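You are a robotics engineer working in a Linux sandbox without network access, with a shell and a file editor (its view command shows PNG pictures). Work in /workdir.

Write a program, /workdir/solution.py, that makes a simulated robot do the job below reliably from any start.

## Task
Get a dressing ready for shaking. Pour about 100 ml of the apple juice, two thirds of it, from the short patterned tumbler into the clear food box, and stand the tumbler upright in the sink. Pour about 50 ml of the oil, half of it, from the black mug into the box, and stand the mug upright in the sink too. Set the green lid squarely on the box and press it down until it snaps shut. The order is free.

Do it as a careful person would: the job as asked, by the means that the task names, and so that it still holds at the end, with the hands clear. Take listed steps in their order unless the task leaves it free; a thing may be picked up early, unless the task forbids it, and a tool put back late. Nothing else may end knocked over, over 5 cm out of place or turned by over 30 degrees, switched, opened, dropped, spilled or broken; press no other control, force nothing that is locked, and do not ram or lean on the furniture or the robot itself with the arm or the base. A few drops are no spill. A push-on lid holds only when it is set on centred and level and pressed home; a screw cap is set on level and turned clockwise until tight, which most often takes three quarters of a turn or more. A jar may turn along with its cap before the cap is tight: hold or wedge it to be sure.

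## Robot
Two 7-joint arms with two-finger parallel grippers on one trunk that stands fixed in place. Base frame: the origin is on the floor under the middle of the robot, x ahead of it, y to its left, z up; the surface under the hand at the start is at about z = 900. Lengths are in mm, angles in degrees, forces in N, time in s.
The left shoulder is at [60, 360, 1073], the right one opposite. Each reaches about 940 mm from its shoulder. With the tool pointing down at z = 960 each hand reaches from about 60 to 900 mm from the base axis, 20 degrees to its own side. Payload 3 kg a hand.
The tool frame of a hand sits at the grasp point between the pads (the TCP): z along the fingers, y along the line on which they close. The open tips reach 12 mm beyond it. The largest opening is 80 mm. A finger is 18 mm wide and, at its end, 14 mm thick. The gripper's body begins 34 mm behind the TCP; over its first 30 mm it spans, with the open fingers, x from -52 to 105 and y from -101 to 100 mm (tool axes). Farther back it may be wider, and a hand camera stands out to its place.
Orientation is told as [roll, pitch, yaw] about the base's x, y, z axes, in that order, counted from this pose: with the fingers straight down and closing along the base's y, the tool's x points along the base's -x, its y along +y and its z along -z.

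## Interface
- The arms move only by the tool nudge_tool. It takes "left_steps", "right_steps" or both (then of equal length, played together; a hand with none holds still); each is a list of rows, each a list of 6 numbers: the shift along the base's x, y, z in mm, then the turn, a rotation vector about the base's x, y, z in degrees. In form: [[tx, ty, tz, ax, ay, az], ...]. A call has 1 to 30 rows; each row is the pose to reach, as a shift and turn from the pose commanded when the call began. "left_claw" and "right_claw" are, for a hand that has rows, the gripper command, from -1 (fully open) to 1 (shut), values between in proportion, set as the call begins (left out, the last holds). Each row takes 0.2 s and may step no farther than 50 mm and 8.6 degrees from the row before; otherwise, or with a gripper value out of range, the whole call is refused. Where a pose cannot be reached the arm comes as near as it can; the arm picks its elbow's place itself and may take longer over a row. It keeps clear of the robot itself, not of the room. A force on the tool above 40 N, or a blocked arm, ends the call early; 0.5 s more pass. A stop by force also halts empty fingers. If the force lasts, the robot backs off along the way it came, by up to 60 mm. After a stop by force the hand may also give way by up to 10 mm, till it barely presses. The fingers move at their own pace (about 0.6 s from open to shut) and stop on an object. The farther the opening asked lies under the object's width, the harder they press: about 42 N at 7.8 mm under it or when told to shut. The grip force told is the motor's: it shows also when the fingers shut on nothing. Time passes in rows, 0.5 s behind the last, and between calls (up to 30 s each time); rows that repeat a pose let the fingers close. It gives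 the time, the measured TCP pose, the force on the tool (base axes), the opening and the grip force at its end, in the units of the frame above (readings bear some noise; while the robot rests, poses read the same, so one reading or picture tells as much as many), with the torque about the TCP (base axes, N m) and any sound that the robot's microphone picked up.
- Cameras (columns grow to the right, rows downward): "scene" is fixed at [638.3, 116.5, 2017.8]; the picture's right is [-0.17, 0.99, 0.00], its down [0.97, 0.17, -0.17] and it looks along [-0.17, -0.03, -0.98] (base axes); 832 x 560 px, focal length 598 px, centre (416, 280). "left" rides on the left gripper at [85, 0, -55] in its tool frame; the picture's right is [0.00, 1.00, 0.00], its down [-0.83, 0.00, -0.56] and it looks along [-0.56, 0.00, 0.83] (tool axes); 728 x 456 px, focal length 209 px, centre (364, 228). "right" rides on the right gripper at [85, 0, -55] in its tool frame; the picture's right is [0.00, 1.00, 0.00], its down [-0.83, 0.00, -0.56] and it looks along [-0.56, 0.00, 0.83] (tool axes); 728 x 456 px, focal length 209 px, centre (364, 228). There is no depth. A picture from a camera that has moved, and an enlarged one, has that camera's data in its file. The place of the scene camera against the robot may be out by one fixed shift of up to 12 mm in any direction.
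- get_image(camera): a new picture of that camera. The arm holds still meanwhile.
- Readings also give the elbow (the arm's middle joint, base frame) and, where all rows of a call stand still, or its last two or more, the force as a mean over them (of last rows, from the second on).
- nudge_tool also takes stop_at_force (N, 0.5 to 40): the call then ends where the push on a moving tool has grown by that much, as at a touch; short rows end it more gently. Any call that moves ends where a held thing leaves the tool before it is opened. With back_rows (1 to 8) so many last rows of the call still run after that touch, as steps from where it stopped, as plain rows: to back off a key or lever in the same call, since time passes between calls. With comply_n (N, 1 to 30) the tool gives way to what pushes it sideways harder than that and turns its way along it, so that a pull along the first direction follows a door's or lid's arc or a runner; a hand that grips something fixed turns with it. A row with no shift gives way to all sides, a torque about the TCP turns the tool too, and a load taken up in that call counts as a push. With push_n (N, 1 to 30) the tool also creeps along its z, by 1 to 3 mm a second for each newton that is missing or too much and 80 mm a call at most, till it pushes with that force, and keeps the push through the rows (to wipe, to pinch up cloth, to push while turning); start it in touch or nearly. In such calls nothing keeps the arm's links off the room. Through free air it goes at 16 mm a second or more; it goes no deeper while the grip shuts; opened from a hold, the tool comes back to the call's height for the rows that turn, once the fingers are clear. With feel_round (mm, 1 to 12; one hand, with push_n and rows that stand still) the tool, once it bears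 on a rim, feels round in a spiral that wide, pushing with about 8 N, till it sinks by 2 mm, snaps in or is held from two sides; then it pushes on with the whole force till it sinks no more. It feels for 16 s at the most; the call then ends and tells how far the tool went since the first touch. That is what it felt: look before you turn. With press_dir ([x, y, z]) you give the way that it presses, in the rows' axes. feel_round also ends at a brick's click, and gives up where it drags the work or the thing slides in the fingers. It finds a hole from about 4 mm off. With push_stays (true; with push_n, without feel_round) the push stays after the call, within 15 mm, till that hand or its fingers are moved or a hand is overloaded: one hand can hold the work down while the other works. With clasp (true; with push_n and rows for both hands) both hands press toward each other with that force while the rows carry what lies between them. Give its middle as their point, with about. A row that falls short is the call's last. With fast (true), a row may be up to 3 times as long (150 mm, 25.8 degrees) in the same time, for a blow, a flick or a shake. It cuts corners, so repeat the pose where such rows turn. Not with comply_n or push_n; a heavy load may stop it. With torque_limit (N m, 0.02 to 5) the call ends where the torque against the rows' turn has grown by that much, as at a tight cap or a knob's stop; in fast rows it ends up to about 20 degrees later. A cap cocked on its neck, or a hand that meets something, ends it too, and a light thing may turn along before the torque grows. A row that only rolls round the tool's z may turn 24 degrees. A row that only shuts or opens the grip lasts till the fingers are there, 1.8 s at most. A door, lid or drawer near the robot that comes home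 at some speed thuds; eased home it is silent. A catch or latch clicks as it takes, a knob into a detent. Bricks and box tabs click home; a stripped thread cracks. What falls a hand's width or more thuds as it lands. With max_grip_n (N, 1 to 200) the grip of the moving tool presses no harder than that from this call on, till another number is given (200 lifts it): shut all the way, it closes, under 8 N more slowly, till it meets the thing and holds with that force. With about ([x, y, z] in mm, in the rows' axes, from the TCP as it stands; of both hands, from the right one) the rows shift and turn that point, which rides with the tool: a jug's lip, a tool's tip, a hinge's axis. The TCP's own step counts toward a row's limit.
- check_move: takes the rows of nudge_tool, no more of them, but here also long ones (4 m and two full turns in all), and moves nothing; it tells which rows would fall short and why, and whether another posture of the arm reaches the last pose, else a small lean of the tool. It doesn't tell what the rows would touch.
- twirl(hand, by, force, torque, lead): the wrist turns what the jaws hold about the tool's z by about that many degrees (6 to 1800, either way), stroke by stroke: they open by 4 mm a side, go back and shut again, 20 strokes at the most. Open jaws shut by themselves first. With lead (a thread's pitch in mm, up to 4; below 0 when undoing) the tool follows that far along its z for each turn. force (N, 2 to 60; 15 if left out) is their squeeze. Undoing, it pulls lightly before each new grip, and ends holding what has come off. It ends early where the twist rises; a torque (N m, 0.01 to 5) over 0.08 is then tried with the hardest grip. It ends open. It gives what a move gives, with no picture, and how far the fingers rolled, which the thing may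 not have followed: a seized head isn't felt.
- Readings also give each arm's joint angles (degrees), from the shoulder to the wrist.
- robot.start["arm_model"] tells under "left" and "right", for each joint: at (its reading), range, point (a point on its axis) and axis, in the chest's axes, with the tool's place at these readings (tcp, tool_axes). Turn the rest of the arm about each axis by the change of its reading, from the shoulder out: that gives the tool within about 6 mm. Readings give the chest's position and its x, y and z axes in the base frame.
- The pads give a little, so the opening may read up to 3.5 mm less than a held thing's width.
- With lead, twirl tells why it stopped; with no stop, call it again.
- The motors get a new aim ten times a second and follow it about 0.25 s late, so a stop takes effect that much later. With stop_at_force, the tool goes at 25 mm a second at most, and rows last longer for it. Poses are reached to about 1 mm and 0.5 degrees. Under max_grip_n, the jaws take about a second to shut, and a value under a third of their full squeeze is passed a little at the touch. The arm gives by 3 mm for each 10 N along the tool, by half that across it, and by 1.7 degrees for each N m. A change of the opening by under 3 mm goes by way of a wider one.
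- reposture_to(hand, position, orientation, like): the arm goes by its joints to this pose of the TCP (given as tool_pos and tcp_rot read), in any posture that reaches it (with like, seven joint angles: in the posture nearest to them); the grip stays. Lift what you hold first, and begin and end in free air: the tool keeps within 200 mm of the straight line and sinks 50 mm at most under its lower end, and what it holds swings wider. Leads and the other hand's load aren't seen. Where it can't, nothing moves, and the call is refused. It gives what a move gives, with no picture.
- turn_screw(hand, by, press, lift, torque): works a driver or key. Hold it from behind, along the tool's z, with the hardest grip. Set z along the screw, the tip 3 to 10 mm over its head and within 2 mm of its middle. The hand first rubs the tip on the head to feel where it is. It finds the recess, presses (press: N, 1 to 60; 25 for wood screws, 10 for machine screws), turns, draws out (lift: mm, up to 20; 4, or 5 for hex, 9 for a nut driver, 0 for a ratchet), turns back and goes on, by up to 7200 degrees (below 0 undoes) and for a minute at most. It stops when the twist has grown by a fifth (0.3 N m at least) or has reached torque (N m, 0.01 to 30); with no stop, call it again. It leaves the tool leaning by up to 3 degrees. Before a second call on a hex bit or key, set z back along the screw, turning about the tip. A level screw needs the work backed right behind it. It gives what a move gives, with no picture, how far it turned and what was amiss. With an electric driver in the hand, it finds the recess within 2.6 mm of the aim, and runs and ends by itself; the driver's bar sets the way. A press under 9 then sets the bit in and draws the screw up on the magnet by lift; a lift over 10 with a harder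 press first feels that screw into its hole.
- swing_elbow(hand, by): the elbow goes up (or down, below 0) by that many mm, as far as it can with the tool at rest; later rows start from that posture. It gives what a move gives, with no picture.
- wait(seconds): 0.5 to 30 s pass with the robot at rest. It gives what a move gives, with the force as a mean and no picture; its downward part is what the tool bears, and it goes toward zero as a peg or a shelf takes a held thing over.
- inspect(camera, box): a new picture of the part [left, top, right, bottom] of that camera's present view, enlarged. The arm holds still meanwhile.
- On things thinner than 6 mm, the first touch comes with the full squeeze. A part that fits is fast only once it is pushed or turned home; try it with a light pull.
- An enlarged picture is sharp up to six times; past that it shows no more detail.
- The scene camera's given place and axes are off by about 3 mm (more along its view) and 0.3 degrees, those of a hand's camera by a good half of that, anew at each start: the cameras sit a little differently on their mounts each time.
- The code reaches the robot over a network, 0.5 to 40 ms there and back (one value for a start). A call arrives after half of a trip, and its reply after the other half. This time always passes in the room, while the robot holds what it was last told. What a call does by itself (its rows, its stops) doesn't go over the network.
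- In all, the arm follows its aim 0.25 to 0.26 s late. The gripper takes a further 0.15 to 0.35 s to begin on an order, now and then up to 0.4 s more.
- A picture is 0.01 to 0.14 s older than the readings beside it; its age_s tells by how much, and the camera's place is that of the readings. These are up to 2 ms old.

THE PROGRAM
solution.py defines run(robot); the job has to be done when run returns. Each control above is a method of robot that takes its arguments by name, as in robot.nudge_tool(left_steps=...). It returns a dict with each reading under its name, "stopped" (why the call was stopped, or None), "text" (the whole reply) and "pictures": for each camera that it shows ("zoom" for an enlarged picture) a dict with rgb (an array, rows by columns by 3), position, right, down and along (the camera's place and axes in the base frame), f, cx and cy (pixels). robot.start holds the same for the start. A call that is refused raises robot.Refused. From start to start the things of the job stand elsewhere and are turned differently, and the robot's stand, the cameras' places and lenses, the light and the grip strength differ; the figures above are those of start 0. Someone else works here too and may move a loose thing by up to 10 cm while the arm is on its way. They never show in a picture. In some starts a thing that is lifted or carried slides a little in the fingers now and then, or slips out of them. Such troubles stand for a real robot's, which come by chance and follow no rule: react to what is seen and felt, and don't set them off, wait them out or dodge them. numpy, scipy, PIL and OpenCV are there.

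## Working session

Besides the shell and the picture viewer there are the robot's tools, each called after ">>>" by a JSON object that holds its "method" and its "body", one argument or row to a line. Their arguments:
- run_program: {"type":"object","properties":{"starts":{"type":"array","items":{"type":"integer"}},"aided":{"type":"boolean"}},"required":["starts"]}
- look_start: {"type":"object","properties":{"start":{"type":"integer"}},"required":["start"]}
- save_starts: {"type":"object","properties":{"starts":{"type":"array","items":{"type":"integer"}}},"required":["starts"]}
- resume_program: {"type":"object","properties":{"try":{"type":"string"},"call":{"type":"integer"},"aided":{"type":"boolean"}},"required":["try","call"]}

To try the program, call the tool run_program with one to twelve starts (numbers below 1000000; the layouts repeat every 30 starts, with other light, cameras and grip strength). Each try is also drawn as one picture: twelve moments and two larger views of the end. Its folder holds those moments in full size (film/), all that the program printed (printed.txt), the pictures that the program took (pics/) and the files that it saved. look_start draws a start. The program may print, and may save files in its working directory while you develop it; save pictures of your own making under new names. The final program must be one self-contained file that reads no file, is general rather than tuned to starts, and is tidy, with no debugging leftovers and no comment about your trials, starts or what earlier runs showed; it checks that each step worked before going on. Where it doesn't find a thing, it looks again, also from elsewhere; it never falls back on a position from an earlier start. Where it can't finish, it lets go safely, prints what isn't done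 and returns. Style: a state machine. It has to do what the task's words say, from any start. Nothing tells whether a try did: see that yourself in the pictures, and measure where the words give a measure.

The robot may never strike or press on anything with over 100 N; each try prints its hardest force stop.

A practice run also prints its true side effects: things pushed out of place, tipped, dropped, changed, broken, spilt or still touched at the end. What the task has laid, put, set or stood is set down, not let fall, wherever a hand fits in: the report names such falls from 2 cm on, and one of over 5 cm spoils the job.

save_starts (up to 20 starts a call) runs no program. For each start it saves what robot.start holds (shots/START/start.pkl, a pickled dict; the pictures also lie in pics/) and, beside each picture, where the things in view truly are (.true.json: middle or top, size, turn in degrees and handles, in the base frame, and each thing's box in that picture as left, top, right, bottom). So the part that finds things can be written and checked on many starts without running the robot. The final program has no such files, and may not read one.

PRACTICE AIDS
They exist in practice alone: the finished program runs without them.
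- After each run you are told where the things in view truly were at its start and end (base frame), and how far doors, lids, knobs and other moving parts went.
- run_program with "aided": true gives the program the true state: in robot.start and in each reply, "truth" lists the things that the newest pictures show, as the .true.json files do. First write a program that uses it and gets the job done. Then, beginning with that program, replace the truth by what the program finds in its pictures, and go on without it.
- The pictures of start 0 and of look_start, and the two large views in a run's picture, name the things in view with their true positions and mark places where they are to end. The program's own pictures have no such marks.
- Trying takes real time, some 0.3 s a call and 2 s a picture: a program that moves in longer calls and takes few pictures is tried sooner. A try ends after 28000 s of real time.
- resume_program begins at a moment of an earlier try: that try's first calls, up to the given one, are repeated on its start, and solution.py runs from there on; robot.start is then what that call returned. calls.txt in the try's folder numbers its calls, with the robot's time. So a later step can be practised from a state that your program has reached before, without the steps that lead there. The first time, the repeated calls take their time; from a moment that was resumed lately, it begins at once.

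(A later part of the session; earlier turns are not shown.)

```bash
cd /workdir; cat src/c_plan.py
```

```text
# ---------------------------------------------------------------------------------- planning

# What each kind of thing fills: (shift along, half length, half width, corner radius, height).
SOLIDS = {
    "tumbler": [(0, 42, 42, 42, 94)],
    "mug": [(0, 41, 41, 41, 83), (55, 20, 8, 5, 78)],
    "box": [(0, 81, 45, 26, 61)],
    "lid": [(0, 88, 50, 30, 27)],
    "bottle": [(0, 30, 30, 30, 115), (0, 25, 25, 25, 134), (0, 19, 19, 19, 160), (0, 15, 15, 15, 208)],
    "glass": [(0, 43, 43, 43, 130)],
    "drainer": [(0, 170, 145, 20, 78)],
    "sink": [(185, 100, 200, 10, 380), (350, 120, 1200, 10, 400)],  # its tap, and the things along the wall
}

# Spheres [x, y, z, radius] that cover the gripper and wrist, in the tool frame.
HAND_SPHERES = np.array(
    [(0, y, z, 21) for y in np.linspace(-82, 82, 9) for z in (-54, -82)]
    + [(0, y, -105, 32) for y in (-60, -30, 0, 30, 60)]
    + [(0, y, z, 11) for y in (-20, 20) for z in (2, -22)]
    + [(-36, 0, -62, 20), (91, 8, -66, 20), (91, -8, -66, 20), (58, 0, -86, 15)]
    + [(0, 0, z, 46) for z in (-140, -175, -210, -245)], float)


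class Room:
    """The things found so far, and how near a set of spheres comes to them."""

    def __init__(self):
        self.places = {}

    def clearance(self, spheres, ignore=()):
        points, z = spheres[..., :3], spheres[..., 2]
        nearest = z - COUNTER
        if "sink" in self.places:
            inside = np.maximum(-self.places["sink"].gap(points, (165, 205), 50), 0)
            nearest = np.where(inside > 0, np.hypot(inside, np.maximum(nearest, 0)), nearest)
        for name, place in self.places.items():
            if name in ignore:
                continue
            sunk = "sink" in self.places and name != "sink" and self.in_sink(place)
            foot = SINK_FLOOR if sunk else COUNTER
            for along, length, width, corner, height in SOLIDS[name.split()[0]]:
                side = Place(place.point(along)[:2], place.yaw).gap(points, (length, width), corner)
                above = z - foot - height
                outside = np.hypot(np.maximum(side, 0), np.maximum(above, 0))
                nearest = np.minimum(nearest, outside + np.minimum(np.maximum(side, above), 0))
        return (nearest - spheres[..., 3]).min(-1)

    def in_sink(self, place):
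        return self.places["sink"].gap(place.xy, (165, 205), 50) < 0


class Kinematics:
    """Predicts the postures that an arm takes along paths, for many paths at once."""

    def __init__(self, model, chest):
        self.rest = np.radians(model["at"])
        self.limits = np.radians(model["range"])
        self.points = np.array(model["point"]) + chest
        self.axes = np.array(model["axis"]) / np.linalg.norm(model["axis"], axis=1)[:, None]
        self.tcp = np.array(model["tcp"]) + chest
        self.tool = np.array(model["tool_axes"]).T
        self.cross = np.array([np.cross(np.eye(3), axis) for axis in self.axes])

    def forward(self, joints):
        change = (joints - self.rest)[..., None, None]
        steps = np.eye(3) + np.sin(change) * self.cross + (1 - np.cos(change)) * (self.cross @ self.cross)
        rotation, shift = np.tile(np.eye(3), (len(joints), 1, 1)), 0.0
        points, axes = [], []
        for k in range(7):
            points.append(rotation @ self.points[k] + shift)
            axes.append(rotation @ self.axes[k])
            rotation = rotation @ steps[:, k]
            shift = points[k] - rotation @ self.points[k]
        return rotation @ self.tcp + shift, rotation @ self.tool, np.stack(points, 1), np.stack(axes, 1)

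    def step(self, joints, position, tool_axes):
        """The least joint motion to a pose: new joints, their ease in degrees, forearm spheres."""
        for _ in range(3):
            tcp, tool, points, axes = self.forward(joints)
            jacobian = np.concatenate([np.cross(axes, tcp[:, None] - points) / 1000, axes], 2)
            error = np.c_[(position - tcp) / 1000, np.radians(turn_between(tool, tool_axes))]
            square = jacobian.transpose(0, 2, 1) @ jacobian
            move = jacobian @ np.linalg.solve(square + 1e-4 * np.eye(6), error[..., None])
            joints = joints + np.clip(move[..., 0], -0.4, 0.4)
        to_limit = np.degrees(np.minimum(joints - self.limits[:, 0], self.limits[:, 1] - joints)).min(1)
        to_singular = 400 * np.sqrt(np.maximum(np.linalg.eigvalsh(square)[:, 0], 0)) - 8
        ease = np.minimum(to_limit, to_singular) - 1000 * np.linalg.norm(error, axis=1)
        wrist, side = points[:, 5], axes[:, 5]
        inward = -np.sign(self.points[0, 1]) * side
        centres = [wrist + (points[:, 3] - wrist) * part for part in (0, 0.3, 0.6, 1)]
        centres += [wrist + 65 * inward, wrist + 55 * inward - 100 * axes[:, 4] * np.sign(
            np.sum(axes[:, 4] * (wrist - points[:, 3]), 1))[:, None]]
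        centres = np.stack(centres, 1)
        return joints, ease, np.concatenate([centres, np.full(centres.shape[:2] + (1,), 60.0)], 2)


def rate_paths(arm, room, paths, load=None, ignore=(), joints=None, steps=8):
    """Clearance and ease of each leg of each path (a list of poses), and the joints at its end.

    load holds spheres in the tool frame for what the hand carries, one set for each path.
    """
    paths = np.asarray(paths, float)
    count = len(paths)
    body = np.tile(HAND_SPHERES, (count, 1, 1))
    if load is not None:
        body = np.concatenate([body, np.broadcast_to(load, (count,) + np.shape(load)[-2:])], 1)
    joints = np.broadcast_to(arm.joints if joints is None else joints, (count, 7))
    clearance, ease = np.full((2, count, paths.shape[1] - 1), np.inf)
    for leg in range(paths.shape[1] - 1):
        for part in np.arange(1, steps + 1) / steps:
            poses = paths[:, leg] + part * (paths[:, leg + 1] - paths[:, leg])
            axes = axes_of(poses)
            joints, easy, forearm = arm.kinematics.step(joints, poses[:, :3], axes)
            spheres = body.copy()
            spheres[..., :3] = body[..., :3] @ axes.transpose(0, 2, 1) + poses[:, None, :3]
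            clear = room.clearance(np.concatenate([spheres, forearm], 1), ignore)
            clearance[:, leg] = np.minimum(clearance[:, leg], clear)
            ease[:, leg] = np.minimum(ease[:, leg], easy)
    return clearance, ease, joints


def merit(clearance, ease, wanted=25.0):
    """About 0 for a roomy path that is easy to follow; below -3 where it touches or jams."""
    tight = np.maximum(1 - clearance / wanted, 0) ** 2
    hard = np.maximum(1 - ease / 25.0, 0) ** 2
    return -3 * (tight.max(-1) + hard.max(-1)) - 0.2 * (tight.mean(-1) + hard.mean(-1))


def routes(start, end, lift=0.0):
    """Ways from one pose to another: up, across (straight or bowed toward the robot) and down."""
    ways = []
    for z in (1060, 1110, 1160, 1215):
        first, last = at_height(start, max(z, start[2] + lift)), at_height(end, max(z, end[2]))
        for bow in (0, 110):
            middle = shifted((first + last) / 2, (-bow, 0, 0))
            ways.append([start, first, middle, last, end])
    return np.array(ways)


def length_of(paths):
    legs = np.diff(paths, axis=-2)
    return (np.linalg.norm(legs[..., :3], axis=-1) + 2 * np.linalg.norm(legs[..., 3:], axis=-1)).sum(-1)


@dataclass
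class Hold:
    """A pinch on a cup's rim, told for the upright cup from the middle of the rim."""
    cup: Cup
    side: float  # bearing of the pinch
    tcp: np.ndarray
    axes: np.ndarray
    handle: float

    @classmethod
    def pinch(cls, cup, place, side, sense, lean):
        out = heading(side)
        closing = sense * out
        axes = np.c_[np.cross(closing, -UP), closing, -UP]
        axes = turn(np.cross(UP, out) * cup.taper) @ axes @ turn([0, lean, 0])
        return cls(cup, side, out * (cup.radius - 2 - cup.depth * np.tan(np.radians(cup.taper))) - cup.depth * UP, axes, place.yaw)

    def spheres(self):
        cup = self.cup
        foot = cup.radius - cup.height * np.tan(np.radians(cup.taper))
        spheres = [np.c_[ring(foot - 6, 6 - cup.height), np.full(12, 6)],
                   np.c_[ring(cup.radius - 8, -8), np.full(12, 9)],
                   [(0, 0, -cup.height / 2, cup.radius - 2)]]
        if cup is MUG:
            spheres.append([np.r_[heading(self.handle) * 60 - z * UP, 15] for z in (22, 52)])
        spheres = np.vstack(spheres)
        spheres[:, :3] = (spheres[:, :3] - self.tcp) @ self.axes
        return spheres

    def standing(self, arm, xy, foot, spin=0.0):
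        """The pose of the tool when the cup stands at xy."""
        rotation = turn(spin * UP)
        return arm.pose_for(np.r_[xy, foot + self.cup.height] + rotation @ self.tcp, rotation @ self.axes)


@dataclass
class Pour:
    """Tipping a held cup along the box, so that all that runs down its wall lands in the box too."""
    hold: Hold
    box: Place
    toward: float  # bearing of the stream
    lip_aside: float  # of the lip from the point opposite the pinch

    READY, STEEPEST = 25.0, 78.0

    def poses(self, arm, tilts):
        cup, lip_side = self.hold.cup, self.hold.side + 180 + self.lip_aside
        poses = []
        for tilt in tilts:
            rotation = turn(np.cross(UP, heading(self.toward)) * tilt) @ turn((self.toward - lip_side) * UP)
            height = BOX_TOP + 26 + cup.height * np.cos(np.radians(min(tilt + cup.taper, 76)))
            lip = np.r_[self.box.xy, height] + 28 * heading(self.toward)
            position = lip + rotation @ (self.hold.tcp - cup.radius * heading(lip_side))
            axes = rotation @ self.hold.axes
            poses.append(pose_of(position, axes, poses[-1][3]) if poses else arm.pose_for(position, axes))
        return np.array(poses)


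def pour_options(hold, box):
    options = []
    for toward in box.yaw + np.array([0, 180, -18, 18, 162, 198]):
        for aside in (-45, 45):
            if hold.cup is not MUG or abs(wrap(hold.side + 180 + aside - hold.handle)) >= 70:
                options.append(Pour(hold, box, toward, aside))
    return options


def pour_cost(pour):
    return abs(wrap(pour.toward - pour.box.yaw, 180)) / 60


def plan_pinch(arm, room, cup):
    """The pinch that is clear of the neighbours and lets the arm pour afterwards."""
    place, box = room.places[cup.name], room.places["box"]
    if cup is MUG:
        sides, leans = place.yaw + np.array([-110, -90, -70, -55, 55, 70, 90, 110]), (0,)
    else:
        sides, leans = np.arange(0, 360, 5), (0, 9, 17)
    holds = [Hold.pinch(cup, place, side, sense, lean) for side in sides for sense in (-1, 1) for lean in leans]
    grips = np.array([hold.standing(arm, place.xy, COUNTER) for hold in holds])
    paths = [[at_height(arm.pose, 1150), at_height(grip, 1150), grip] for grip in grips]
    clearance, ease, joints = rate_paths(arm, room, paths, ignore=[cup.name], steps=12)
    scores = merit(clearance[:, 1:], ease[:, 1:], 18.0) - 0.002 * np.abs(grips[:, 5])
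    best = np.argsort(-scores)[:16]
    cases = [(k, pour) for k in best for pour in pour_options(holds[k], box)]
    paths = []
    for k, pour in cases:
        tipping = pour.poses(arm, (Pour.READY, 50, Pour.STEEPEST))
        paths.append([grips[k], at_height(grips[k], 1120), at_height(tipping[0], 1120), *tipping])
    index = [k for k, _ in cases]
    clearance, ease, _ = rate_paths(arm, room, paths, np.array([holds[k].spheres() for k in index]),
                                    [cup.name], joints[index])
    totals = 1.5 * scores[index] + merit(clearance[:, 2:], ease[:, 2:], 18.0)
    totals -= [pour_cost(pour) for _, pour in cases]
    choice = index[np.argmax(totals)]
    log("pinch", cup.name, holds[choice].side, grips[choice], scores[choice], scores.max(), totals.max())
    if scores[choice] < -3:
        raise Trouble(f"no room to take the {cup.name}")
    return holds[choice]


def plan_pour(arm, room, hold):
    """The best way to tip the held cup over the box, and the route there."""
    cases, paths = [], []
    for pour in pour_options(hold, room.places["box"]):
        tipping = pour.poses(arm, (Pour.READY, 50, Pour.STEEPEST))
        for route in routes(arm.pose, tipping[0]):
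            cases.append(pour)
            paths.append([*route, *tipping[1:]])
    paths = np.array(paths)
    clearance, ease, _ = rate_paths(arm, room, paths, hold.spheres(), [hold.cup.name], steps=10)
    clearance[:, 3:] += 15  # the cup is meant to come near the box
    scores = merit(clearance, ease, 35.0) - length_of(paths) / 4000 - [pour_cost(pour) for pour in cases]
    k = np.argmax(scores)
    log("pour", cases[k].toward, cases[k].lip_aside, scores[k], clearance[k], ease[k], paths[k, 2])
    if clearance[k].min() < 3 or ease[k].min() < 0:
        raise Trouble("no way to tip the cup over the box")
    return cases[k], paths[k, 1:5]


def plan_set_down(arm, room, hold):
    """A spot in the front of the sink, off the drain and with room for the hand, and the route there."""
    sink = room.places["sink"]
    spots, paths = [], []
    for along, across in ((-65, 85), (-75, 65), (-50, 105)):
        spot = sink.point(along, across * hold.cup.sink_side)[:2]
        for spin in range(0, 360, 20):
            end = hold.standing(arm, spot, SINK_FLOOR, spin)
            above = at_height(end, COUNTER + hold.cup.height + 40)
            for route in routes(arm.pose, above, lift=25):
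                spots.append(Place(spot, hold.handle + spin))
                paths.append([*route, end])
    paths = np.array(paths)
    clearance, ease, _ = rate_paths(arm, room, paths, hold.spheres(), [hold.cup.name])
    clearance[:, 0] += 15
    scores = merit(clearance, ease, 35.0) - length_of(paths) / 4000
    k = np.argmax(scores)
    log("set", spots[k], scores[k], clearance[k], ease[k], paths[k, 2], paths[k, -1])
    if clearance[k].min() < 3 or ease[k].min() < 0:
        raise Trouble("no way into the sink")
    return spots[k], paths[k, 1:]


# ------------------------------------------------------------------------------------ motion

class Arm:
    """One arm: keeps track of its commanded pose and moves it smoothly."""

    def __init__(self, robot, name):
        self.robot, self.name = robot, name
        self.kinematics = Kinematics(robot.start["arm_model"][name], np.array(robot.start["chest position"]))
        self.side = 1 if name == "left" else -1
        self.reply = robot.start
        self.pose = self.measured()

    def read(self, key):
        return np.array(self.reply[f"{self.name}_{key}"], float)

    @property
    def joints(self):
        return np.radians(self.read("joint angles"))

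    @property
    def width(self):
        return float(self.read("grip_width"))

    def pose_for(self, position, axes):
        """The pose, with its yaw wound so that the last joint stays in its range."""
        return pose_of(position, axes, bearing(position - self.kinematics.points[0]) - 45 * self.side)

    def measured(self, near_yaw=None):
        axes = Rotation.from_euler("xyz", self.read("tcp_rot"), degrees=True).as_matrix() @ FINGERS_DOWN
        if near_yaw is None:
            return self.pose_for(self.read("tool_pos"), axes)
        return pose_of(self.read("tool_pos"), axes, near_yaw)

    def play(self, poses, opening=None, **options):
        """Runs poses as rows. Returns why the robot stopped early, or None."""
        for first in range(0, len(poses), 30):
            chunk = np.array(poses[first:first + 30])
            rows = np.c_[chunk[:, :3] - self.pose[:3], turn_between(axes_of(self.pose), axes_of(chunk))]
            arguments = {f"{self.name}_steps": rows.tolist(), **options}
            if opening is not None:
                arguments[f"{self.name}_claw"] = 1 - opening / 40
            self.reply = self.robot.nudge_tool(**arguments)
            self.pose = chunk[-1]
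            reached = self.measured(self.pose[3])
            astray = np.linalg.norm(reached[:3] - self.pose[:3]) > 6 or np.abs(reached - self.pose)[3:].max() > 3
            stopped = self.reply["stopped"]
            if not stopped and (astray or "out of reach" in self.reply["text"]):
                stopped = "fell short"
            note(self, stopped)
            if stopped:
                self.pose = reached
                return stopped
        return None

    def rows_to(self, goals, speed, spin):
        """Rows through the goals, setting off and arriving gently. Speeds are per second."""
        keys = np.vstack([self.pose, goals])
        legs = np.diff(keys, axis=0)
        times = np.maximum(np.linalg.norm(legs[:, :3], axis=1) / speed,
                           (np.abs(legs[:, 3]) + np.linalg.norm(legs[:, 4:], axis=1)) / spin)
        clock = np.r_[0, np.cumsum(times + 1e-6)]
        count = int(np.ceil(clock[-1] / 0.2)) + 2
        pace = np.minimum(np.minimum(np.arange(1, count + 1), np.arange(count, 0, -1)) / 3, 1)
        moments = np.cumsum(pace) / pace.sum() * clock[-1]
        return np.stack([np.interp(moments, clock, column) for column in keys.T], 1)

    def move(self, goals, speed=230.0, spin=40.0, opening=None):
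        rows = self.rows_to(goals, speed, spin)
        calls = int(np.ceil(len(rows) / 26))
        for stage in np.array_split(rows, calls):
            stopped = self.play(rows if calls == 1 else self.rows_to(stage, speed, spin), opening)
            if stopped:
                raise Trouble(f"the {self.name} hand stopped on its way: {stopped}")

    def feel(self, goal, force, step=5.0):
        """Goes slowly toward the goal. Returns whether it touched something on the way."""
        stopped = self.play(self.rows_to([goal], step * 5, 10.0), stop_at_force=force)
        return stopped is not None

    def grip(self, opening):
        self.play([self.pose] * 5, opening)

    def weigh(self, seconds):
        """The grams that the hand bears."""
        self.reply = self.robot.wait(seconds=seconds)
        return -self.read("mean force")[2] * GRAMS_PER_N

    def travel(self, room, goal, load=None, ignore=(), opening=None, speed=230.0):
        """Moves to the goal by the roomiest route."""
        ways = routes(self.pose, goal)
        clearance, ease, _ = rate_paths(self, room, ways, load, ignore)
        best = np.argmax(merit(clearance[:, 1:-1], ease, 40.0) - length_of(ways) / 4000)
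        self.move(ways[best, 1:], speed, opening=opening)
```

```bash
cd /workdir; cat src/x_aided3.py; cat src/dbg.py
```

```text
import pickle,time
NAMES={'patterned tumbler':'tumbler','mug':'mug','food box':'box','lid':'lid','sink bowl':'sink','beer bottle':'bottle','dish drainer':'drainer'}
class Job:
    def __init__(s,robot):
        s.robot=robot; s.left=Arm(robot,'left'); s.right=Arm(robot,'right'); s.room=Room(); s.T={}; s.held=None; s.take(robot.start); s.n=0
    def take(s,r,tag=''):
        for x in r['truth']:
            n=NAMES.get(x['name'])
            c=np.array(x.get('centre',x.get('top')),float)
            if x['name']=='tall glass':
                if not any(np.linalg.norm(p.xy-c[:2])<20 for k,p in s.room.places.items() if k.startswith('glass')): s.room.places[f'glass {len(s.room.places)}']=Place(c[:2])
            if n is None: continue
            if n in s.T and n!=s.held and (np.linalg.norm(c-s.T[n]['c'])>2 or abs(x['yaw']-s.T[n]['yaw'])>2): log('  moved',tag,n,s.T[n]['c'],'->',c,x['yaw'],'tilt',x.get('tilt'))
            s.T[n]=dict(x,c=c)
            if n=='sink': s.room.places[n]=Place(c[:2]); continue
            if c[2]>1010 or (n in('tumbler','mug') and c[2]>950): continue
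            s.room.places[n]=Place(c[:2]-(17*heading(x['yaw'])[:2] if n=='mug' else 0),x['yaw'])
    def pic(s,cam,tag,box=None):
        r=s.robot.get_image(camera=cam) if box is None else s.robot.inspect(camera=cam,box=box)
        p=r['pictures'][cam if box is None else 'zoom']; s.n+=1; r.update({k:v for a in (s.left,s.right) for k,v in a.reply.items() if k.startswith(a.name)})
        pickle.dump(dict(p,truth=r['truth'],reply={k:v for k,v in r.items() if k.startswith(('left','right','time'))}),open(f'{s.n:02d}_{tag}.pkl','wb')); s.take(r,tag)
        if s.held:
            A=s.right if s.held=='lid' else s.left; m=A.measured()
            log('    ',tag,s.held,(s.T[s.held]['c']-m[:3])@axes_of(m),'tilt',s.T[s.held]['tilt'],'w',A.width,'f',A.read('grip_force'),'t',A.reply['time'],'z',m[2])
    def cup(s,cup):
        L=s.left; room=s.room
        for attempt in range(3):
            hold=plan_pinch(L,room,cup); xy=room.places[cup.name].xy.copy(); g=hold.standing(L,xy,COUNTER)
            L.move([at_height(L.pose,1150),at_height(g,1150)],opening=24); s.pic('left',cup.name+'_hover')
            if np.linalg.norm(room.places[cup.name].xy-xy)>2: continue
            L.move([at_height(g,g[2]+50)],speed=120); s.pic('left',cup.name+'_near')
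            if np.linalg.norm(room.places[cup.name].xy-xy)>2: continue
            break
        log('touch',L.feel(g,6)); s.held=cup.name; L.grip(0); log('width',L.width)
        L.move([at_height(g,g[2]+25)],speed=80); s.pic('left',cup.name+'_up')
        del room.places[cup.name]
        
        L.move([at_height(g,1120)],speed=120); s.pic('left',cup.name+'_high')
        for attempt in range(3):
            box=room.places['box']
            pour,route=plan_pour(L,room,hold); L.move(route,speed=150,spin=30); s.pic('left',cup.name+'_ready')
            if np.linalg.norm(room.places['box'].xy-box.xy)<3: break
        L.move(pour.poses(L,[38])+[0,0,0,360*round((L.pose[3]-pour.poses(L,[38])[0,3])/360),0,0],spin=20); s.pic('left',cup.name+'_tilt')
        spot,route=plan_set_down(L,room,hold)
        L.move([*route[:-1],shifted(route[-1],20*UP)],speed=150,spin=35); s.pic('left',cup.name+'_low')
        log('floor',L.feel(shifted(route[-1],-15*UP),3,step=3),L.pose,route[-1]); L.grip(24); s.held=None
        L.move([shifted(L.pose,40*UP)],speed=80); L.move([at_height(L.pose,1060)]); s.pic('left',cup.name+'_left')
    def lid(s):
        R=s.right; room=s.room
        s.left.travel(room,np.array([450,400,1200,0,0,0.]))
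        for attempt in range(3):
            lid=room.places['lid']; yaw=wrap(lid.yaw-90,180)+90
            axes=turn([2.7,0,0])@turn([0,-4,0])@turn(yaw*UP)@FINGERS_DOWN
            g=R.pose_for(np.r_[lid.xy,925]+42*heading(yaw+90),axes)
            R.travel(room,at_height(g,1060),opening=22); s.pic('right','lid_hover')
            if np.linalg.norm(room.places['lid'].xy-lid.xy)>2: continue
            R.move([at_height(g,960)]); s.pic('right','lid_near')
            if np.linalg.norm(room.places['lid'].xy-lid.xy)>2: continue
            break
        s.held='lid'; log('lid touch',R.feel(at_height(g,915),2,step=2),R.pose); R.move([shifted(R.pose,-2.5*UP)]); R.grip(0); log('lid width',R.width,R.read('wrist_force'))
        R.move([at_height(R.pose,1040)],speed=100); s.pic('right','lid_up'); log('lid',s.T['lid'],R.width)
        rel=s.T['lid']['c']-R.pose[:3]
        for attempt in range(3):
            box=room.places['box']; spin=wrap(box.yaw-s.T['lid']['yaw'],180) if attempt==0 else spin+wrap(box.yaw-oldyaw,180); oldyaw=box.yaw
            Q=turn(spin*UP)@turn([-2.7,0,0])
            e=R.pose_for(np.r_[box.xy,961]-Q@rel,Q@axes)
            R.move([at_height(e,1040)],speed=120); s.pic('right','lid_over')
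            if np.linalg.norm(room.places['box'].xy-box.xy)>2: continue
            R.move([shifted(e,25*UP)],speed=80); s.pic('right','lid_low')
            if np.linalg.norm(room.places['box'].xy-box.xy)>2: continue
            break
        log('seat',R.feel(shifted(e,-8*UP),2,step=2),R.pose,e); R.grip(24); R.move([shifted(R.pose,90*UP)],speed=100); s.pic('right','lid_set')
        p=R.pose_for(np.r_[box.xy,990],turn(e[3]*UP)@FINGERS_DOWN)
        R.move([shifted(p,50*UP),p],opening=0)
        log('press',R.feel(at_height(p,965),14,step=1.5),R.pose,R.read('wrist_force')); R.move([at_height(R.pose,1120)]); s.pic('right','lid_done')
def run(robot):
    j=Job(robot); j.pic('scene','scene')
    j.right.move([np.array([440,-280,1240,0,0,15.])]); j.pic('right','R1')
    j.left.move([np.array([570,90,1240,0,0,0.])]); j.pic('left','L2')
    j.right.move([np.array([400,-540,1180,80,0,-35.])]); j.pic('right','watch')
    for step in (lambda:j.cup(TUMBLER),lambda:j.cup(MUG),j.lid):
        try: step()
        except Trouble as e: print('TROUBLE',e); j.left.weigh(1); j.pic(j.held=='lid' and 'right' or 'left','trouble'); log(j.T[j.held or 'lid']); return

_run=run
def run(robot):
    import contextlib
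    with open('log.txt','w') as f, contextlib.redirect_stdout(f): _run(robot)
np.set_printoptions(precision=1, suppress=True, linewidth=200)
def log(*a):
    print(*[round(float(x),2) if isinstance(x,(float,np.floating)) else x for x in a])
def note(arm, stopped):
    ex=[l for l in arm.reply['text'].split('\n') if not l.startswith(('left_','right_','chest','time','stopped in')) and 'joints allow' not in l]
    if ex or stopped: print('  NOTE t',arm.reply['time'],ex,stopped and stopped[:70],arm.read('tool_pos'))
```

```bash
cd /workdir; cat solution.py | tail -120; echo ------; cat dev/base.py dev/lid2.py; echo -----; cat dev/vis.py dev/data.py dev/plan_test.py dev/mp.py dev/t2.py
```

```text
import numpy as np, cv2, pickle, time
from scipy.spatial.transform import Rotation as Rot
R0 = np.diag([-1.0, 1.0, -1.0])
def rpy2R(rpy): return Rot.from_euler('xyz', rpy, degrees=True).as_matrix() @ R0
def R2rpy(R): return Rot.from_matrix(R @ R0).as_euler('xyz', degrees=True)
def rv(v): return Rot.from_rotvec(np.radians(v)).as_matrix()
def vr(R): return np.degrees(Rot.from_matrix(R).as_rotvec())
class Bot:
    def __init__(s, robot):
        s.r = robot; s.last = robot.start
        s.cmd = {h: (np.array(s.last[h+'_tool_pos'], float), rpy2R(s.last[h+'_tcp_rot'])) for h in ('left','right')}
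    def pose(s, h): return np.array(s.last[h+'_tool_pos'], float), rpy2R(s.last[h+'_tcp_rot'])
    def sync(s,h): s.cmd[h]=s.pose(h)
    def go(s, h, p=None, R=None, step=40, astep=7, claw=None, hold=0, **kw):
        p0, Rr = s.cmd[h]
        p = p0 if p is None else np.array(p, float); R = Rr if R is None else R
        w = vr(R @ Rr.T)
        n = max(1, int(np.ceil(max(np.linalg.norm(p-p0)/step, np.linalg.norm(w)/astep))))
        poses = [(p0+(p-p0)*k/n, rv(w*k/n) @ Rr) for k in range(1, n+1)]
        poses += [poses[-1]]*hold
        return s.path(h, poses, claw, **kw)
    def path(s,h,poses,claw=None,**kw):
        for i in range(0, len(poses), 30):
            pc, Rc = s.cmd[h]
            rows = [list(map(float, np.r_[q-pc, vr(Q @ Rc.T)])) for q, Q in poses[i:i+30]]
            a = {h+'_steps': rows}
            if claw is not None: a[h+'_claw'] = claw
            s.last = s.r.nudge_tool(**a, **kw)
            s.cmd[h] = poses[i:i+30][-1]
            ex=[l for l in s.last['text'].split('\n') if not l.startswith(('left_','right_','chest','time','stopped in')) and 'joints allow' not in l]
            if ex: print('NOTE',ex)
            pm,Rm=s.pose(h)
            if not s.last['stopped'] and (np.linalg.norm(pm-s.cmd[h][0])>6 or np.linalg.norm(vr(Rm@s.cmd[h][1].T))>1.5):
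                print('SHORT',pm,s.cmd[h][0],vr(Rm@s.cmd[h][1].T),s.last[h+'_joint angles']); s.sync(h)
            if s.last['stopped']:
                print('STOP', s.last['stopped'][:90]); s.sync(h); break
        return s.last
    def pic(s, cam, name, box=None):
        r = s.r.get_image(camera=cam) if box is None else s.r.inspect(camera=cam, box=[int(b) for b in box])
        p = r['pictures'][cam if box is None else 'zoom']
        cv2.imwrite(name+'.png', p['rgb'][..., ::-1]); pickle.dump(p, open(name+'.pkl', 'wb'))
        return p
def proj(p, X):
    d = np.asarray(X, float)-p['position']; z = d @ p['along']
    return np.stack([p['cx']+p['f']*(d @ p['right'])/z, p['cy']+p['f']*(d @ p['down'])/z], -1)
def truth(r):
    t=r['truth']
    if isinstance(t,dict): t=t.get('things',t)
    return {x['name']:x for x in t}
def zoom_at(b, cam, X, half, name):
    p = b.r.get_image(camera=cam)['pictures'][cam]
    u = proj(p, X); h = half*p['f']/np.linalg.norm(np.array(X)-p['position'])
    H,W=p['rgb'].shape[:2]
    return b.pic(cam, name, [max(0,u[0]-h*1.3), max(0,u[1]-h), min(W,u[0]+h*1.3), min(H,u[1]+h)])
def show(b,h,tag):
    r=b.last
    print(tag, 't',r['time'], r[h+'_tool_pos'], r[h+'_tcp_rot'], 'F',r.get(h+'_mean force',r[h+'_wrist_force']), 'w',r[h+'_grip_width'], r[h+'_grip_force'], [l for l in r['text'].split('\n') if 'sound' in l or 'heard' in l])
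def tr(b,cam,names):
    r=b.r.get_image(camera=cam); T=truth(r)
    for n in names:
        if n in T: print('   ',n,T[n]['centre'],T[n]['yaw'],T[n]['tilt'],T[n]['foot_top_z'])
    return T
def circ(c,r,z,n=90):
    a=np.linspace(0,2*np.pi,n); return np.c_[c[0]+r*np.cos(a),c[1]+r*np.sin(a),np.full(n,z)]
def draw(im,p,X,col=(0,255,0),s=1):
    for u in proj(p,X)*s:
        if np.all(np.abs(u)<1e4): cv2.circle(im,(int(u[0]),int(u[1])),1,col,-1)
def gam(p,g=.6): return np.ascontiguousarray((255*(p['rgb'][...,::-1]/255.)**g).astype(np.uint8))
def ortho(p,c,z,half,res,g=.6):
    u,v=np.meshgrid(np.arange(-half,half,res),np.arange(-half,half,res))
    X=np.stack([c[0]+v,c[1]+u,np.full(u.shape,float(z))],-1); m=proj(p,X).astype(np.float32)
    return cv2.remap(gam(p,g),m[...,0]-.5,m[...,1]-.5,cv2.INTER_LINEAR)
def grid(im,half,res,st=50):
    for g in np.arange(-(half//st)*st,half,st):
        k=int((g+half)/res); cv2.line(im,(k,0),(k,im.shape[0]),(0,160,0),1); cv2.line(im,(0,k),(im.shape[1],k),(0,160,0),1); cv2.putText(im,str(int(g)),(k,12),0,.4,(0,0,255))
    return im
def U(a): return np.array([np.cos(np.radians(a)),np.sin(np.radians(a)),0])
def grasp(phi,s,beta,roll,r,z):
    u=U(phi); zz=np.array([0,0,-1.]); y=s*u; R=np.c_[np.cross(y,zz),y,zz]
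    return u*r+[0,0,z],rv(np.cross([0,0,1],u)*roll)@R@rv([0,beta,0])
np.set_printoptions(precision=1, suppress=True, linewidth=200)
def run(robot):
    import contextlib
    with open('log.txt','w') as f, contextlib.redirect_stdout(f): run2(robot)
def run2(robot):
    b=Bot(robot); h='right'
    S=dict(box=np.array([466,-68,0.]),yaw=18.)
    def st(tag,name=None):
        r=robot.get_image(camera='right'); T=truth(r); t=T['lid']
        if name: pickle.dump(dict(r['pictures']['right'],truth=r['truth'],reply=b.last),open(name+'.pkl','wb'))
        if 'food box' in T: S['box'][:2]=T['food box']['centre'][:2]; S['yaw']=(T['food box']['yaw']+72)%180-72
        d=np.array(t['centre'])-S['box']; S['lid']=np.array(t['centre'],float); S['lyaw']=(t['yaw']+72)%180-72
        print('TRUTH',tag,'lid a %.1f v %.1f z %.1f'%(d@U(S['yaw']),d@U(S['yaw']+90),d[2]),'yaw',S['lyaw'],'tilt',t['tilt'],t['foot_top_z'],'box',S['box'][:2],S['yaw'],'w',b.last['right_grip_width'],b.last['right_tool_pos'],flush=True)
    for k,(da,dv,dy) in enumerate([(4,4,0),(2,6,2),(6,2,-2),(2,2,0),(6,6,3),(4,4,-3),(1,4,0),(4,1,0)]):
        u=U(S['yaw']); v=U(S['yaw']+90); R=rv([0,0,S['yaw']+dy])@rv([-1,0,0])@R0
        b.go(h,S['box']+v*120+[0,0,1030],R); st('before')
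        rel=(np.array(b.last['right_tool_pos'])-S['lid'])*[1,1,0]
        p=S['box']+rel+v*dv+u*da
        b.go(h,p+[0,0,1000],R); b.go(h,p+[0,0,970],R,step=2,stop_at_force=1.2)
        print('TOUCH',da,dv,dy,b.last['right_tool_pos'])
        b.go(h,claw=.4,hold=3); b.go(h,b.cmd[h][0]+[0,0,40]); st('released',f'{k}_rel')
        d=(u+v)/2**.5; corner=S['box']+u*(85-26)+v*(49-26)+d*26
        Rp=rv([0,0,S['yaw']+45])@R0
        b.go(h,corner+d*22+[0,0,1010],Rp,claw=1); b.go(h,corner+d*22+[0,0,968],step=10,stop_at_force=3)
        b.go(h,corner+d*(-4)+[0,0,968],step=2,stop_at_force=5); st('pushing')
        b.go(h,corner+d*10+[0,0,968],step=5)
        b.go(h,b.cmd[h][0]+[0,0,50],step=25); st('pushed',f'{k}_push')
        v=U(S['lyaw']+90); g=S['lid']*[1,1,0]+v*42; R=rv([0,0,S['lyaw']])@rv([-1,0,0])@R0
        b.go(h,g+[0,0,1005],R,claw=.45,hold=2); b.go(h,g+[0,0,965],step=2,stop_at_force=1.2); print('REPICK',b.last['right_tool_pos'])
        b.go(h,b.cmd[h][0]-[0,0,.5]); b.go(h,claw=1,hold=4); b.go(h,b.cmd[h][0]*[1,1,0]+[0,0,1010],step=4,stop_at_force=5); st('lifted')
        if b.last['stopped'] or b.last['right_grip_width']<5: break
------
import numpy as np, cv2, pickle, time
from scipy.spatial.transform import Rotation as Rot
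R0 = np.diag([-1.0, 1.0, -1.0])
def rpy2R(rpy): return Rot.from_euler('xyz', rpy, degrees=True).as_matrix() @ R0
def R2rpy(R): return Rot.from_matrix(R @ R0).as_euler('xyz', degrees=True)
def rv(v): return Rot.from_rotvec(np.radians(v)).as_matrix()
def vr(R): return np.degrees(Rot.from_matrix(R).as_rotvec())
class Bot:
    def __init__(s, robot):
        s.r = robot; s.last = robot.start
        s.cmd = {h: (np.array(s.last[h+'_tool_pos'], float), rpy2R(s.last[h+'_tcp_rot'])) for h in ('left','right')}
    def pose(s, h): return np.array(s.last[h+'_tool_pos'], float), rpy2R(s.last[h+'_tcp_rot'])
    def sync(s,h): s.cmd[h]=s.pose(h)
    def go(s, h, p=None, R=None, step=40, astep=7, claw=None, hold=0, **kw):
        p0, Rr = s.cmd[h]
        p = p0 if p is None else np.array(p, float); R = Rr if R is None else R
        w = vr(R @ Rr.T)
        n = max(1, int(np.ceil(max(np.linalg.norm(p-p0)/step, np.linalg.norm(w)/astep))))
        poses = [(p0+(p-p0)*k/n, rv(w*k/n) @ Rr) for k in range(1, n+1)]
        poses += [poses[-1]]*hold
        return s.path(h, poses, claw, **kw)
    def path(s,h,poses,claw=None,**kw):
        for i in range(0, len(poses), 30):
            pc, Rc = s.cmd[h]
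            rows = [list(map(float, np.r_[q-pc, vr(Q @ Rc.T)])) for q, Q in poses[i:i+30]]
            a = {h+'_steps': rows}
            if claw is not None: a[h+'_claw'] = claw
            s.last = s.r.nudge_tool(**a, **kw)
            s.cmd[h] = poses[i:i+30][-1]
            ex=[l for l in s.last['text'].split('\n') if not l.startswith(('left_','right_','chest','time','stopped in')) and 'joints allow' not in l]
            if ex: print('NOTE',ex)
            pm,Rm=s.pose(h)
            if not s.last['stopped'] and (np.linalg.norm(pm-s.cmd[h][0])>6 or np.linalg.norm(vr(Rm@s.cmd[h][1].T))>1.5):
                print('SHORT',pm,s.cmd[h][0],vr(Rm@s.cmd[h][1].T),s.last[h+'_joint angles']); s.sync(h)
            if s.last['stopped']:
                print('STOP', s.last['stopped'][:90]); s.sync(h); break
        return s.last
    def pic(s, cam, name, box=None):
        r = s.r.get_image(camera=cam) if box is None else s.r.inspect(camera=cam, box=[int(b) for b in box])
        p = r['pictures'][cam if box is None else 'zoom']
        cv2.imwrite(name+'.png', p['rgb'][..., ::-1]); pickle.dump(p, open(name+'.pkl', 'wb'))
        return p
def proj(p, X):
    d = np.asarray(X, float)-p['position']; z = d @ p['along']
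    return np.stack([p['cx']+p['f']*(d @ p['right'])/z, p['cy']+p['f']*(d @ p['down'])/z], -1)
def truth(r):
    t=r['truth']
    if isinstance(t,dict): t=t.get('things',t)
    return {x['name']:x for x in t}
def zoom_at(b, cam, X, half, name):
    p = b.r.get_image(camera=cam)['pictures'][cam]
    u = proj(p, X); h = half*p['f']/np.linalg.norm(np.array(X)-p['position'])
    H,W=p['rgb'].shape[:2]
    return b.pic(cam, name, [max(0,u[0]-h*1.3), max(0,u[1]-h), min(W,u[0]+h*1.3), min(H,u[1]+h)])
def show(b,h,tag):
    r=b.last
    print(tag, 't',r['time'], r[h+'_tool_pos'], r[h+'_tcp_rot'], 'F',r.get(h+'_mean force',r[h+'_wrist_force']), 'w',r[h+'_grip_width'], r[h+'_grip_force'], [l for l in r['text'].split('\n') if 'sound' in l or 'heard' in l])
def tr(b,cam,names):
    r=b.r.get_image(camera=cam); T=truth(r)
    for n in names:
        if n in T: print('   ',n,T[n]['centre'],T[n]['yaw'],T[n]['tilt'],T[n]['foot_top_z'])
    return T
def circ(c,r,z,n=90):
    a=np.linspace(0,2*np.pi,n); return np.c_[c[0]+r*np.cos(a),c[1]+r*np.sin(a),np.full(n,z)]
def draw(im,p,X,col=(0,255,0),s=1):
    for u in proj(p,X)*s:
        if np.all(np.abs(u)<1e4): cv2.circle(im,(int(u[0]),int(u[1])),1,col,-1)
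def gam(p,g=.6): return np.ascontiguousarray((255*(p['rgb'][...,::-1]/255.)**g).astype(np.uint8))
def ortho(p,c,z,half,res,g=.6):
    u,v=np.meshgrid(np.arange(-half,half,res),np.arange(-half,half,res))
    X=np.stack([c[0]+v,c[1]+u,np.full(u.shape,float(z))],-1); m=proj(p,X).astype(np.float32)
    return cv2.remap(gam(p,g),m[...,0]-.5,m[...,1]-.5,cv2.INTER_LINEAR)
def grid(im,half,res,st=50):
    for g in np.arange(-(half//st)*st,half,st):
        k=int((g+half)/res); cv2.line(im,(k,0),(k,im.shape[0]),(0,160,0),1); cv2.line(im,(0,k),(im.shape[1],k),(0,160,0),1); cv2.putText(im,str(int(g)),(k,12),0,.4,(0,0,255))
    return im
def U(a): return np.array([np.cos(np.radians(a)),np.sin(np.radians(a)),0])
def grasp(phi,s,beta,roll,r,z):
    u=U(phi); zz=np.array([0,0,-1.]); y=s*u; R=np.c_[np.cross(y,zz),y,zz]
    return u*r+[0,0,z],rv(np.cross([0,0,1],u)*roll)@R@rv([0,beta,0])
np.set_printoptions(precision=1, suppress=True, linewidth=200)
def run(robot):
    import contextlib
    with open('log.txt','w') as f, contextlib.redirect_stdout(f): run2(robot)
def run2(robot):
    b=Bot(robot); h='right'
    S=dict(box=np.array([466,-68,0.]),yaw=18.)
    def st(tag,name=None):
        r=robot.get_image(camera='right'); T=truth(r); t=T['lid']
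        if name: pickle.dump(dict(r['pictures']['right'],truth=r['truth'],reply=b.last),open(name+'.pkl','wb'))
        if 'food box' in T: S['box'][:2]=T['food box']['centre'][:2]; S['yaw']=(T['food box']['yaw']+72)%180-72
        d=np.array(t['centre'])-S['box']; S['lid']=np.array(t['centre'],float); S['lyaw']=(t['yaw']+72)%180-72
        print('TRUTH',tag,'lid a %.1f v %.1f z %.1f'%(d@U(S['yaw']),d@U(S['yaw']+90),d[2]),'yaw',S['lyaw'],'tilt',t['tilt'],t['foot_top_z'],'box',S['box'][:2],S['yaw'],'w',b.last['right_grip_width'],b.last['right_tool_pos'],flush=True)
    for k,(da,dv,dy) in enumerate([(4,4,0),(2,6,2),(6,2,-2),(2,2,0),(6,6,3),(4,4,-3),(1,4,0),(4,1,0)]):
        u=U(S['yaw']); v=U(S['yaw']+90); R=rv([0,0,S['yaw']+dy])@rv([-1,0,0])@R0
        b.go(h,S['box']+v*120+[0,0,1030],R); st('before')
        rel=(np.array(b.last['right_tool_pos'])-S['lid'])*[1,1,0]
        p=S['box']+rel+v*dv+u*da
        b.go(h,p+[0,0,1000],R); b.go(h,p+[0,0,970],R,step=2,stop_at_force=1.2)
        print('TOUCH',da,dv,dy,b.last['right_tool_pos'])
        b.go(h,claw=.4,hold=3); b.go(h,b.cmd[h][0]+[0,0,40]); st('released',f'{k}_rel')
        d=(u+v)/2**.5; corner=S['box']+u*(85-26)+v*(49-26)+d*26
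        Rp=rv([0,0,S['yaw']+45])@R0
        b.go(h,corner+d*22+[0,0,1010],Rp,claw=1); b.go(h,corner+d*22+[0,0,968],step=10,stop_at_force=3)
        b.go(h,corner+d*(-4)+[0,0,968],step=2,stop_at_force=5); st('pushing')
        b.go(h,corner+d*10+[0,0,968],step=5)
        b.go(h,b.cmd[h][0]+[0,0,50],step=25); st('pushed',f'{k}_push')
        v=U(S['lyaw']+90); g=S['lid']*[1,1,0]+v*42; R=rv([0,0,S['lyaw']])@rv([-1,0,0])@R0
        b.go(h,g+[0,0,1005],R,claw=.45,hold=2); b.go(h,g+[0,0,965],step=2,stop_at_force=1.2); print('REPICK',b.last['right_tool_pos'])
        b.go(h,b.cmd[h][0]-[0,0,.5]); b.go(h,claw=1,hold=4); b.go(h,b.cmd[h][0]*[1,1,0]+[0,0,1010],step=4,stop_at_force=5); st('lifted')
        if b.last['stopped'] or b.last['right_grip_width']<5: break
-----
import sys,time,glob; sys.path.insert(0,'/workdir/dev')
exec(open('/workdir/src/a_geom.py').read()+open('/workdir/src/b_vision.py').read())
from data import load
np.set_printoptions(precision=1,suppress=True,linewidth=200)
TN={'tumbler':'patterned tumbler','mug':'mug','box':'food box','lid':'lid','sink':'sink bowl','bottle':'beer bottle','drainer':'dish drainer'}
def tplace(T,n):
    t=T[TN[n]]; xy=t['c'][:2]-(17*heading(t['yaw'])[:2] if n=='mug' else 0)
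    return Place(xy,t['yaw']+(90 if n=='sink' else 0))
import pickle,glob,os,numpy as np
def load(f):
    p=pickle.load(open(f,'rb'))
    if 'truth' in p: L=p['truth']
    else:
        d,s=pickle.load(open(f.rsplit('/',1)[0]+'/truth.pkl','rb'))
        L=list(s)+[x for v in d.values() for x in v]
    T={}
    for x in L:
        n=x['name']; c=np.array(x.get('centre',x.get('top')),float)
        if n=='tall glass':
            if any(k.startswith(n) and np.linalg.norm(v['c']-c)<10 for k,v in T.items()): continue
            n+=str(len(T))
        T[n]=dict(x,c=c)
    return p,T
import pickle,json,sys,time,types
src=''.join(open(f'/workdir/src/{f}.py').read() for f in ('a_geom','c_plan','dbg'))
exec(src)
def places(s):
    t={}
    for c in ['scene','left','right']:
        for th in json.load(open(f'/workdir/shots/{s}/pics/000_{c}.true.json'))['things']: t[th['name']]=th
    if 'patterned tumbler' not in t or 'mug' not in t or 'food box' not in t: return None
    tu=np.array(t['patterned tumbler']['centre'][:2]); P={}
    P['tumbler']=Place(tu); P['bottle']=Place(tu+[-76,65]); P['glass 1']=Place(tu+[58,66]); P['glass 2']=Place(tu+[158,69]); P['drainer']=Place(tu+[46,-236],90); P['sink']=Place(tu+[-31,349]); P['lid']=Place(tu+[-262,-380],90)
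    m=t['mug']; P['mug']=Place(np.array(m['centre'][:2])-17*heading(m['yaw'])[:2],m['yaw']); b=t['food box']; P['box']=Place(np.array(b['centre'][:2]),b['yaw'])
    return P
def sim(arm,room,keys):
    c,e,j=rate_paths(arm,room,[[arm.pose,*keys]],steps=16); arm.reply=dict(arm.reply); arm.reply['left_joint angles']=np.degrees(j[0]); arm.pose=np.array(keys[-1])
if __name__=='__main__':
  for s in map(int,sys.argv[1:]):
    P=places(s)
    if P is None: print('skip',s); continue
    rob=types.SimpleNamespace(start=pickle.load(open(f'/workdir/shots/{s}/start.pkl','rb')))
    arm=Arm(rob,'left'); room=Room(); room.places=P; print('=====',s,P['box'],P['mug']); t0=time.time()
    try:
      for cup in (TUMBLER,MUG):
        h=plan_pinch(arm,room,cup); g=h.standing(arm,P[cup.name].xy,COUNTER)
        sim(arm,room,[at_height(arm.pose,1180),at_height(g,1180),g,at_height(g,1120)])
        p,route=plan_pour(arm,room,h); sim(arm,room,[*route,*p.poses(arm,(25,50,70))]); print('   q',np.degrees(arm.joints)); sim(arm,room,p.poses(arm,(25,50,70))[::-1])
        spot,route=plan_set_down(arm,room,h); sim(arm,room,[*route,at_height(route[-1],1100)]); P[cup.name]=spot; print('   q',np.degrees(arm.joints))
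    except Trouble as e: print('TROUBLE',e)
    print('time',time.time()-t0)
import sys,pickle,numpy as np,cv2
out,cols,w,g=sys.argv[1],int(sys.argv[2]),int(sys.argv[3]),float(sys.argv[4])
ims=[]
for f in sys.argv[5:]:
    a=pickle.load(open(f,'rb'))['rgb'][...,::-1]; a=(255*(a/255.)**g).astype(np.uint8)
    a=cv2.resize(a,(w,w*456//728),interpolation=cv2.INTER_AREA); cv2.putText(a,f.split('start')[-1][:-4],(3,14),0,.5,(0,255,255)); ims.append(a)
while len(ims)%cols: ims.append(ims[0]*0)
cv2.imwrite(out,np.vstack([np.hstack(ims[i:i+cols]) for i in range(0,len(ims),cols)]))
exec(open('dev/vis.py').read())
fs=sorted(glob.glob('runs/012_start*/lidA.pkl'))+sorted(glob.glob('runs/01[458]*/*lid_hover.pkl'))
gs=sorted(glob.glob('runs/01[458]*/*lid_up.pkl'))+sorted(glob.glob('runs/022*/*_before.pkl'))[:4]
hs=sorted(glob.glob('runs/01[458]*/*lid_done.pkl'))+sorted(glob.glob('runs/01[458]*/*lid_set.pkl'))
for L,trust in ((fs,np.array([.05,.05,.5,2,.05,.05])),(gs,.05),(hs,np.array([.05,.05,.2,.05,.05,.05]))):
    R=[]
    for f in L:
        p,T=load(f); t=T.get('lid')
        if t is None: continue
        F,q=fit_lid(View(p),Frame(t['c']+[3,-3,0],turn((t['yaw']+2)*UP)),trust)
        R.append([*(F.origin-t['c']),wrap(F.place.yaw-t['yaw']),F.tilt-t['tilt'],np.degrees(F.axes[2,0]),q*100])
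    R=np.array(R); print('mean',R.mean(0),'\nsd',R.std(0),'\nmin',R.min(0),'\nmax',R.max(0))
```

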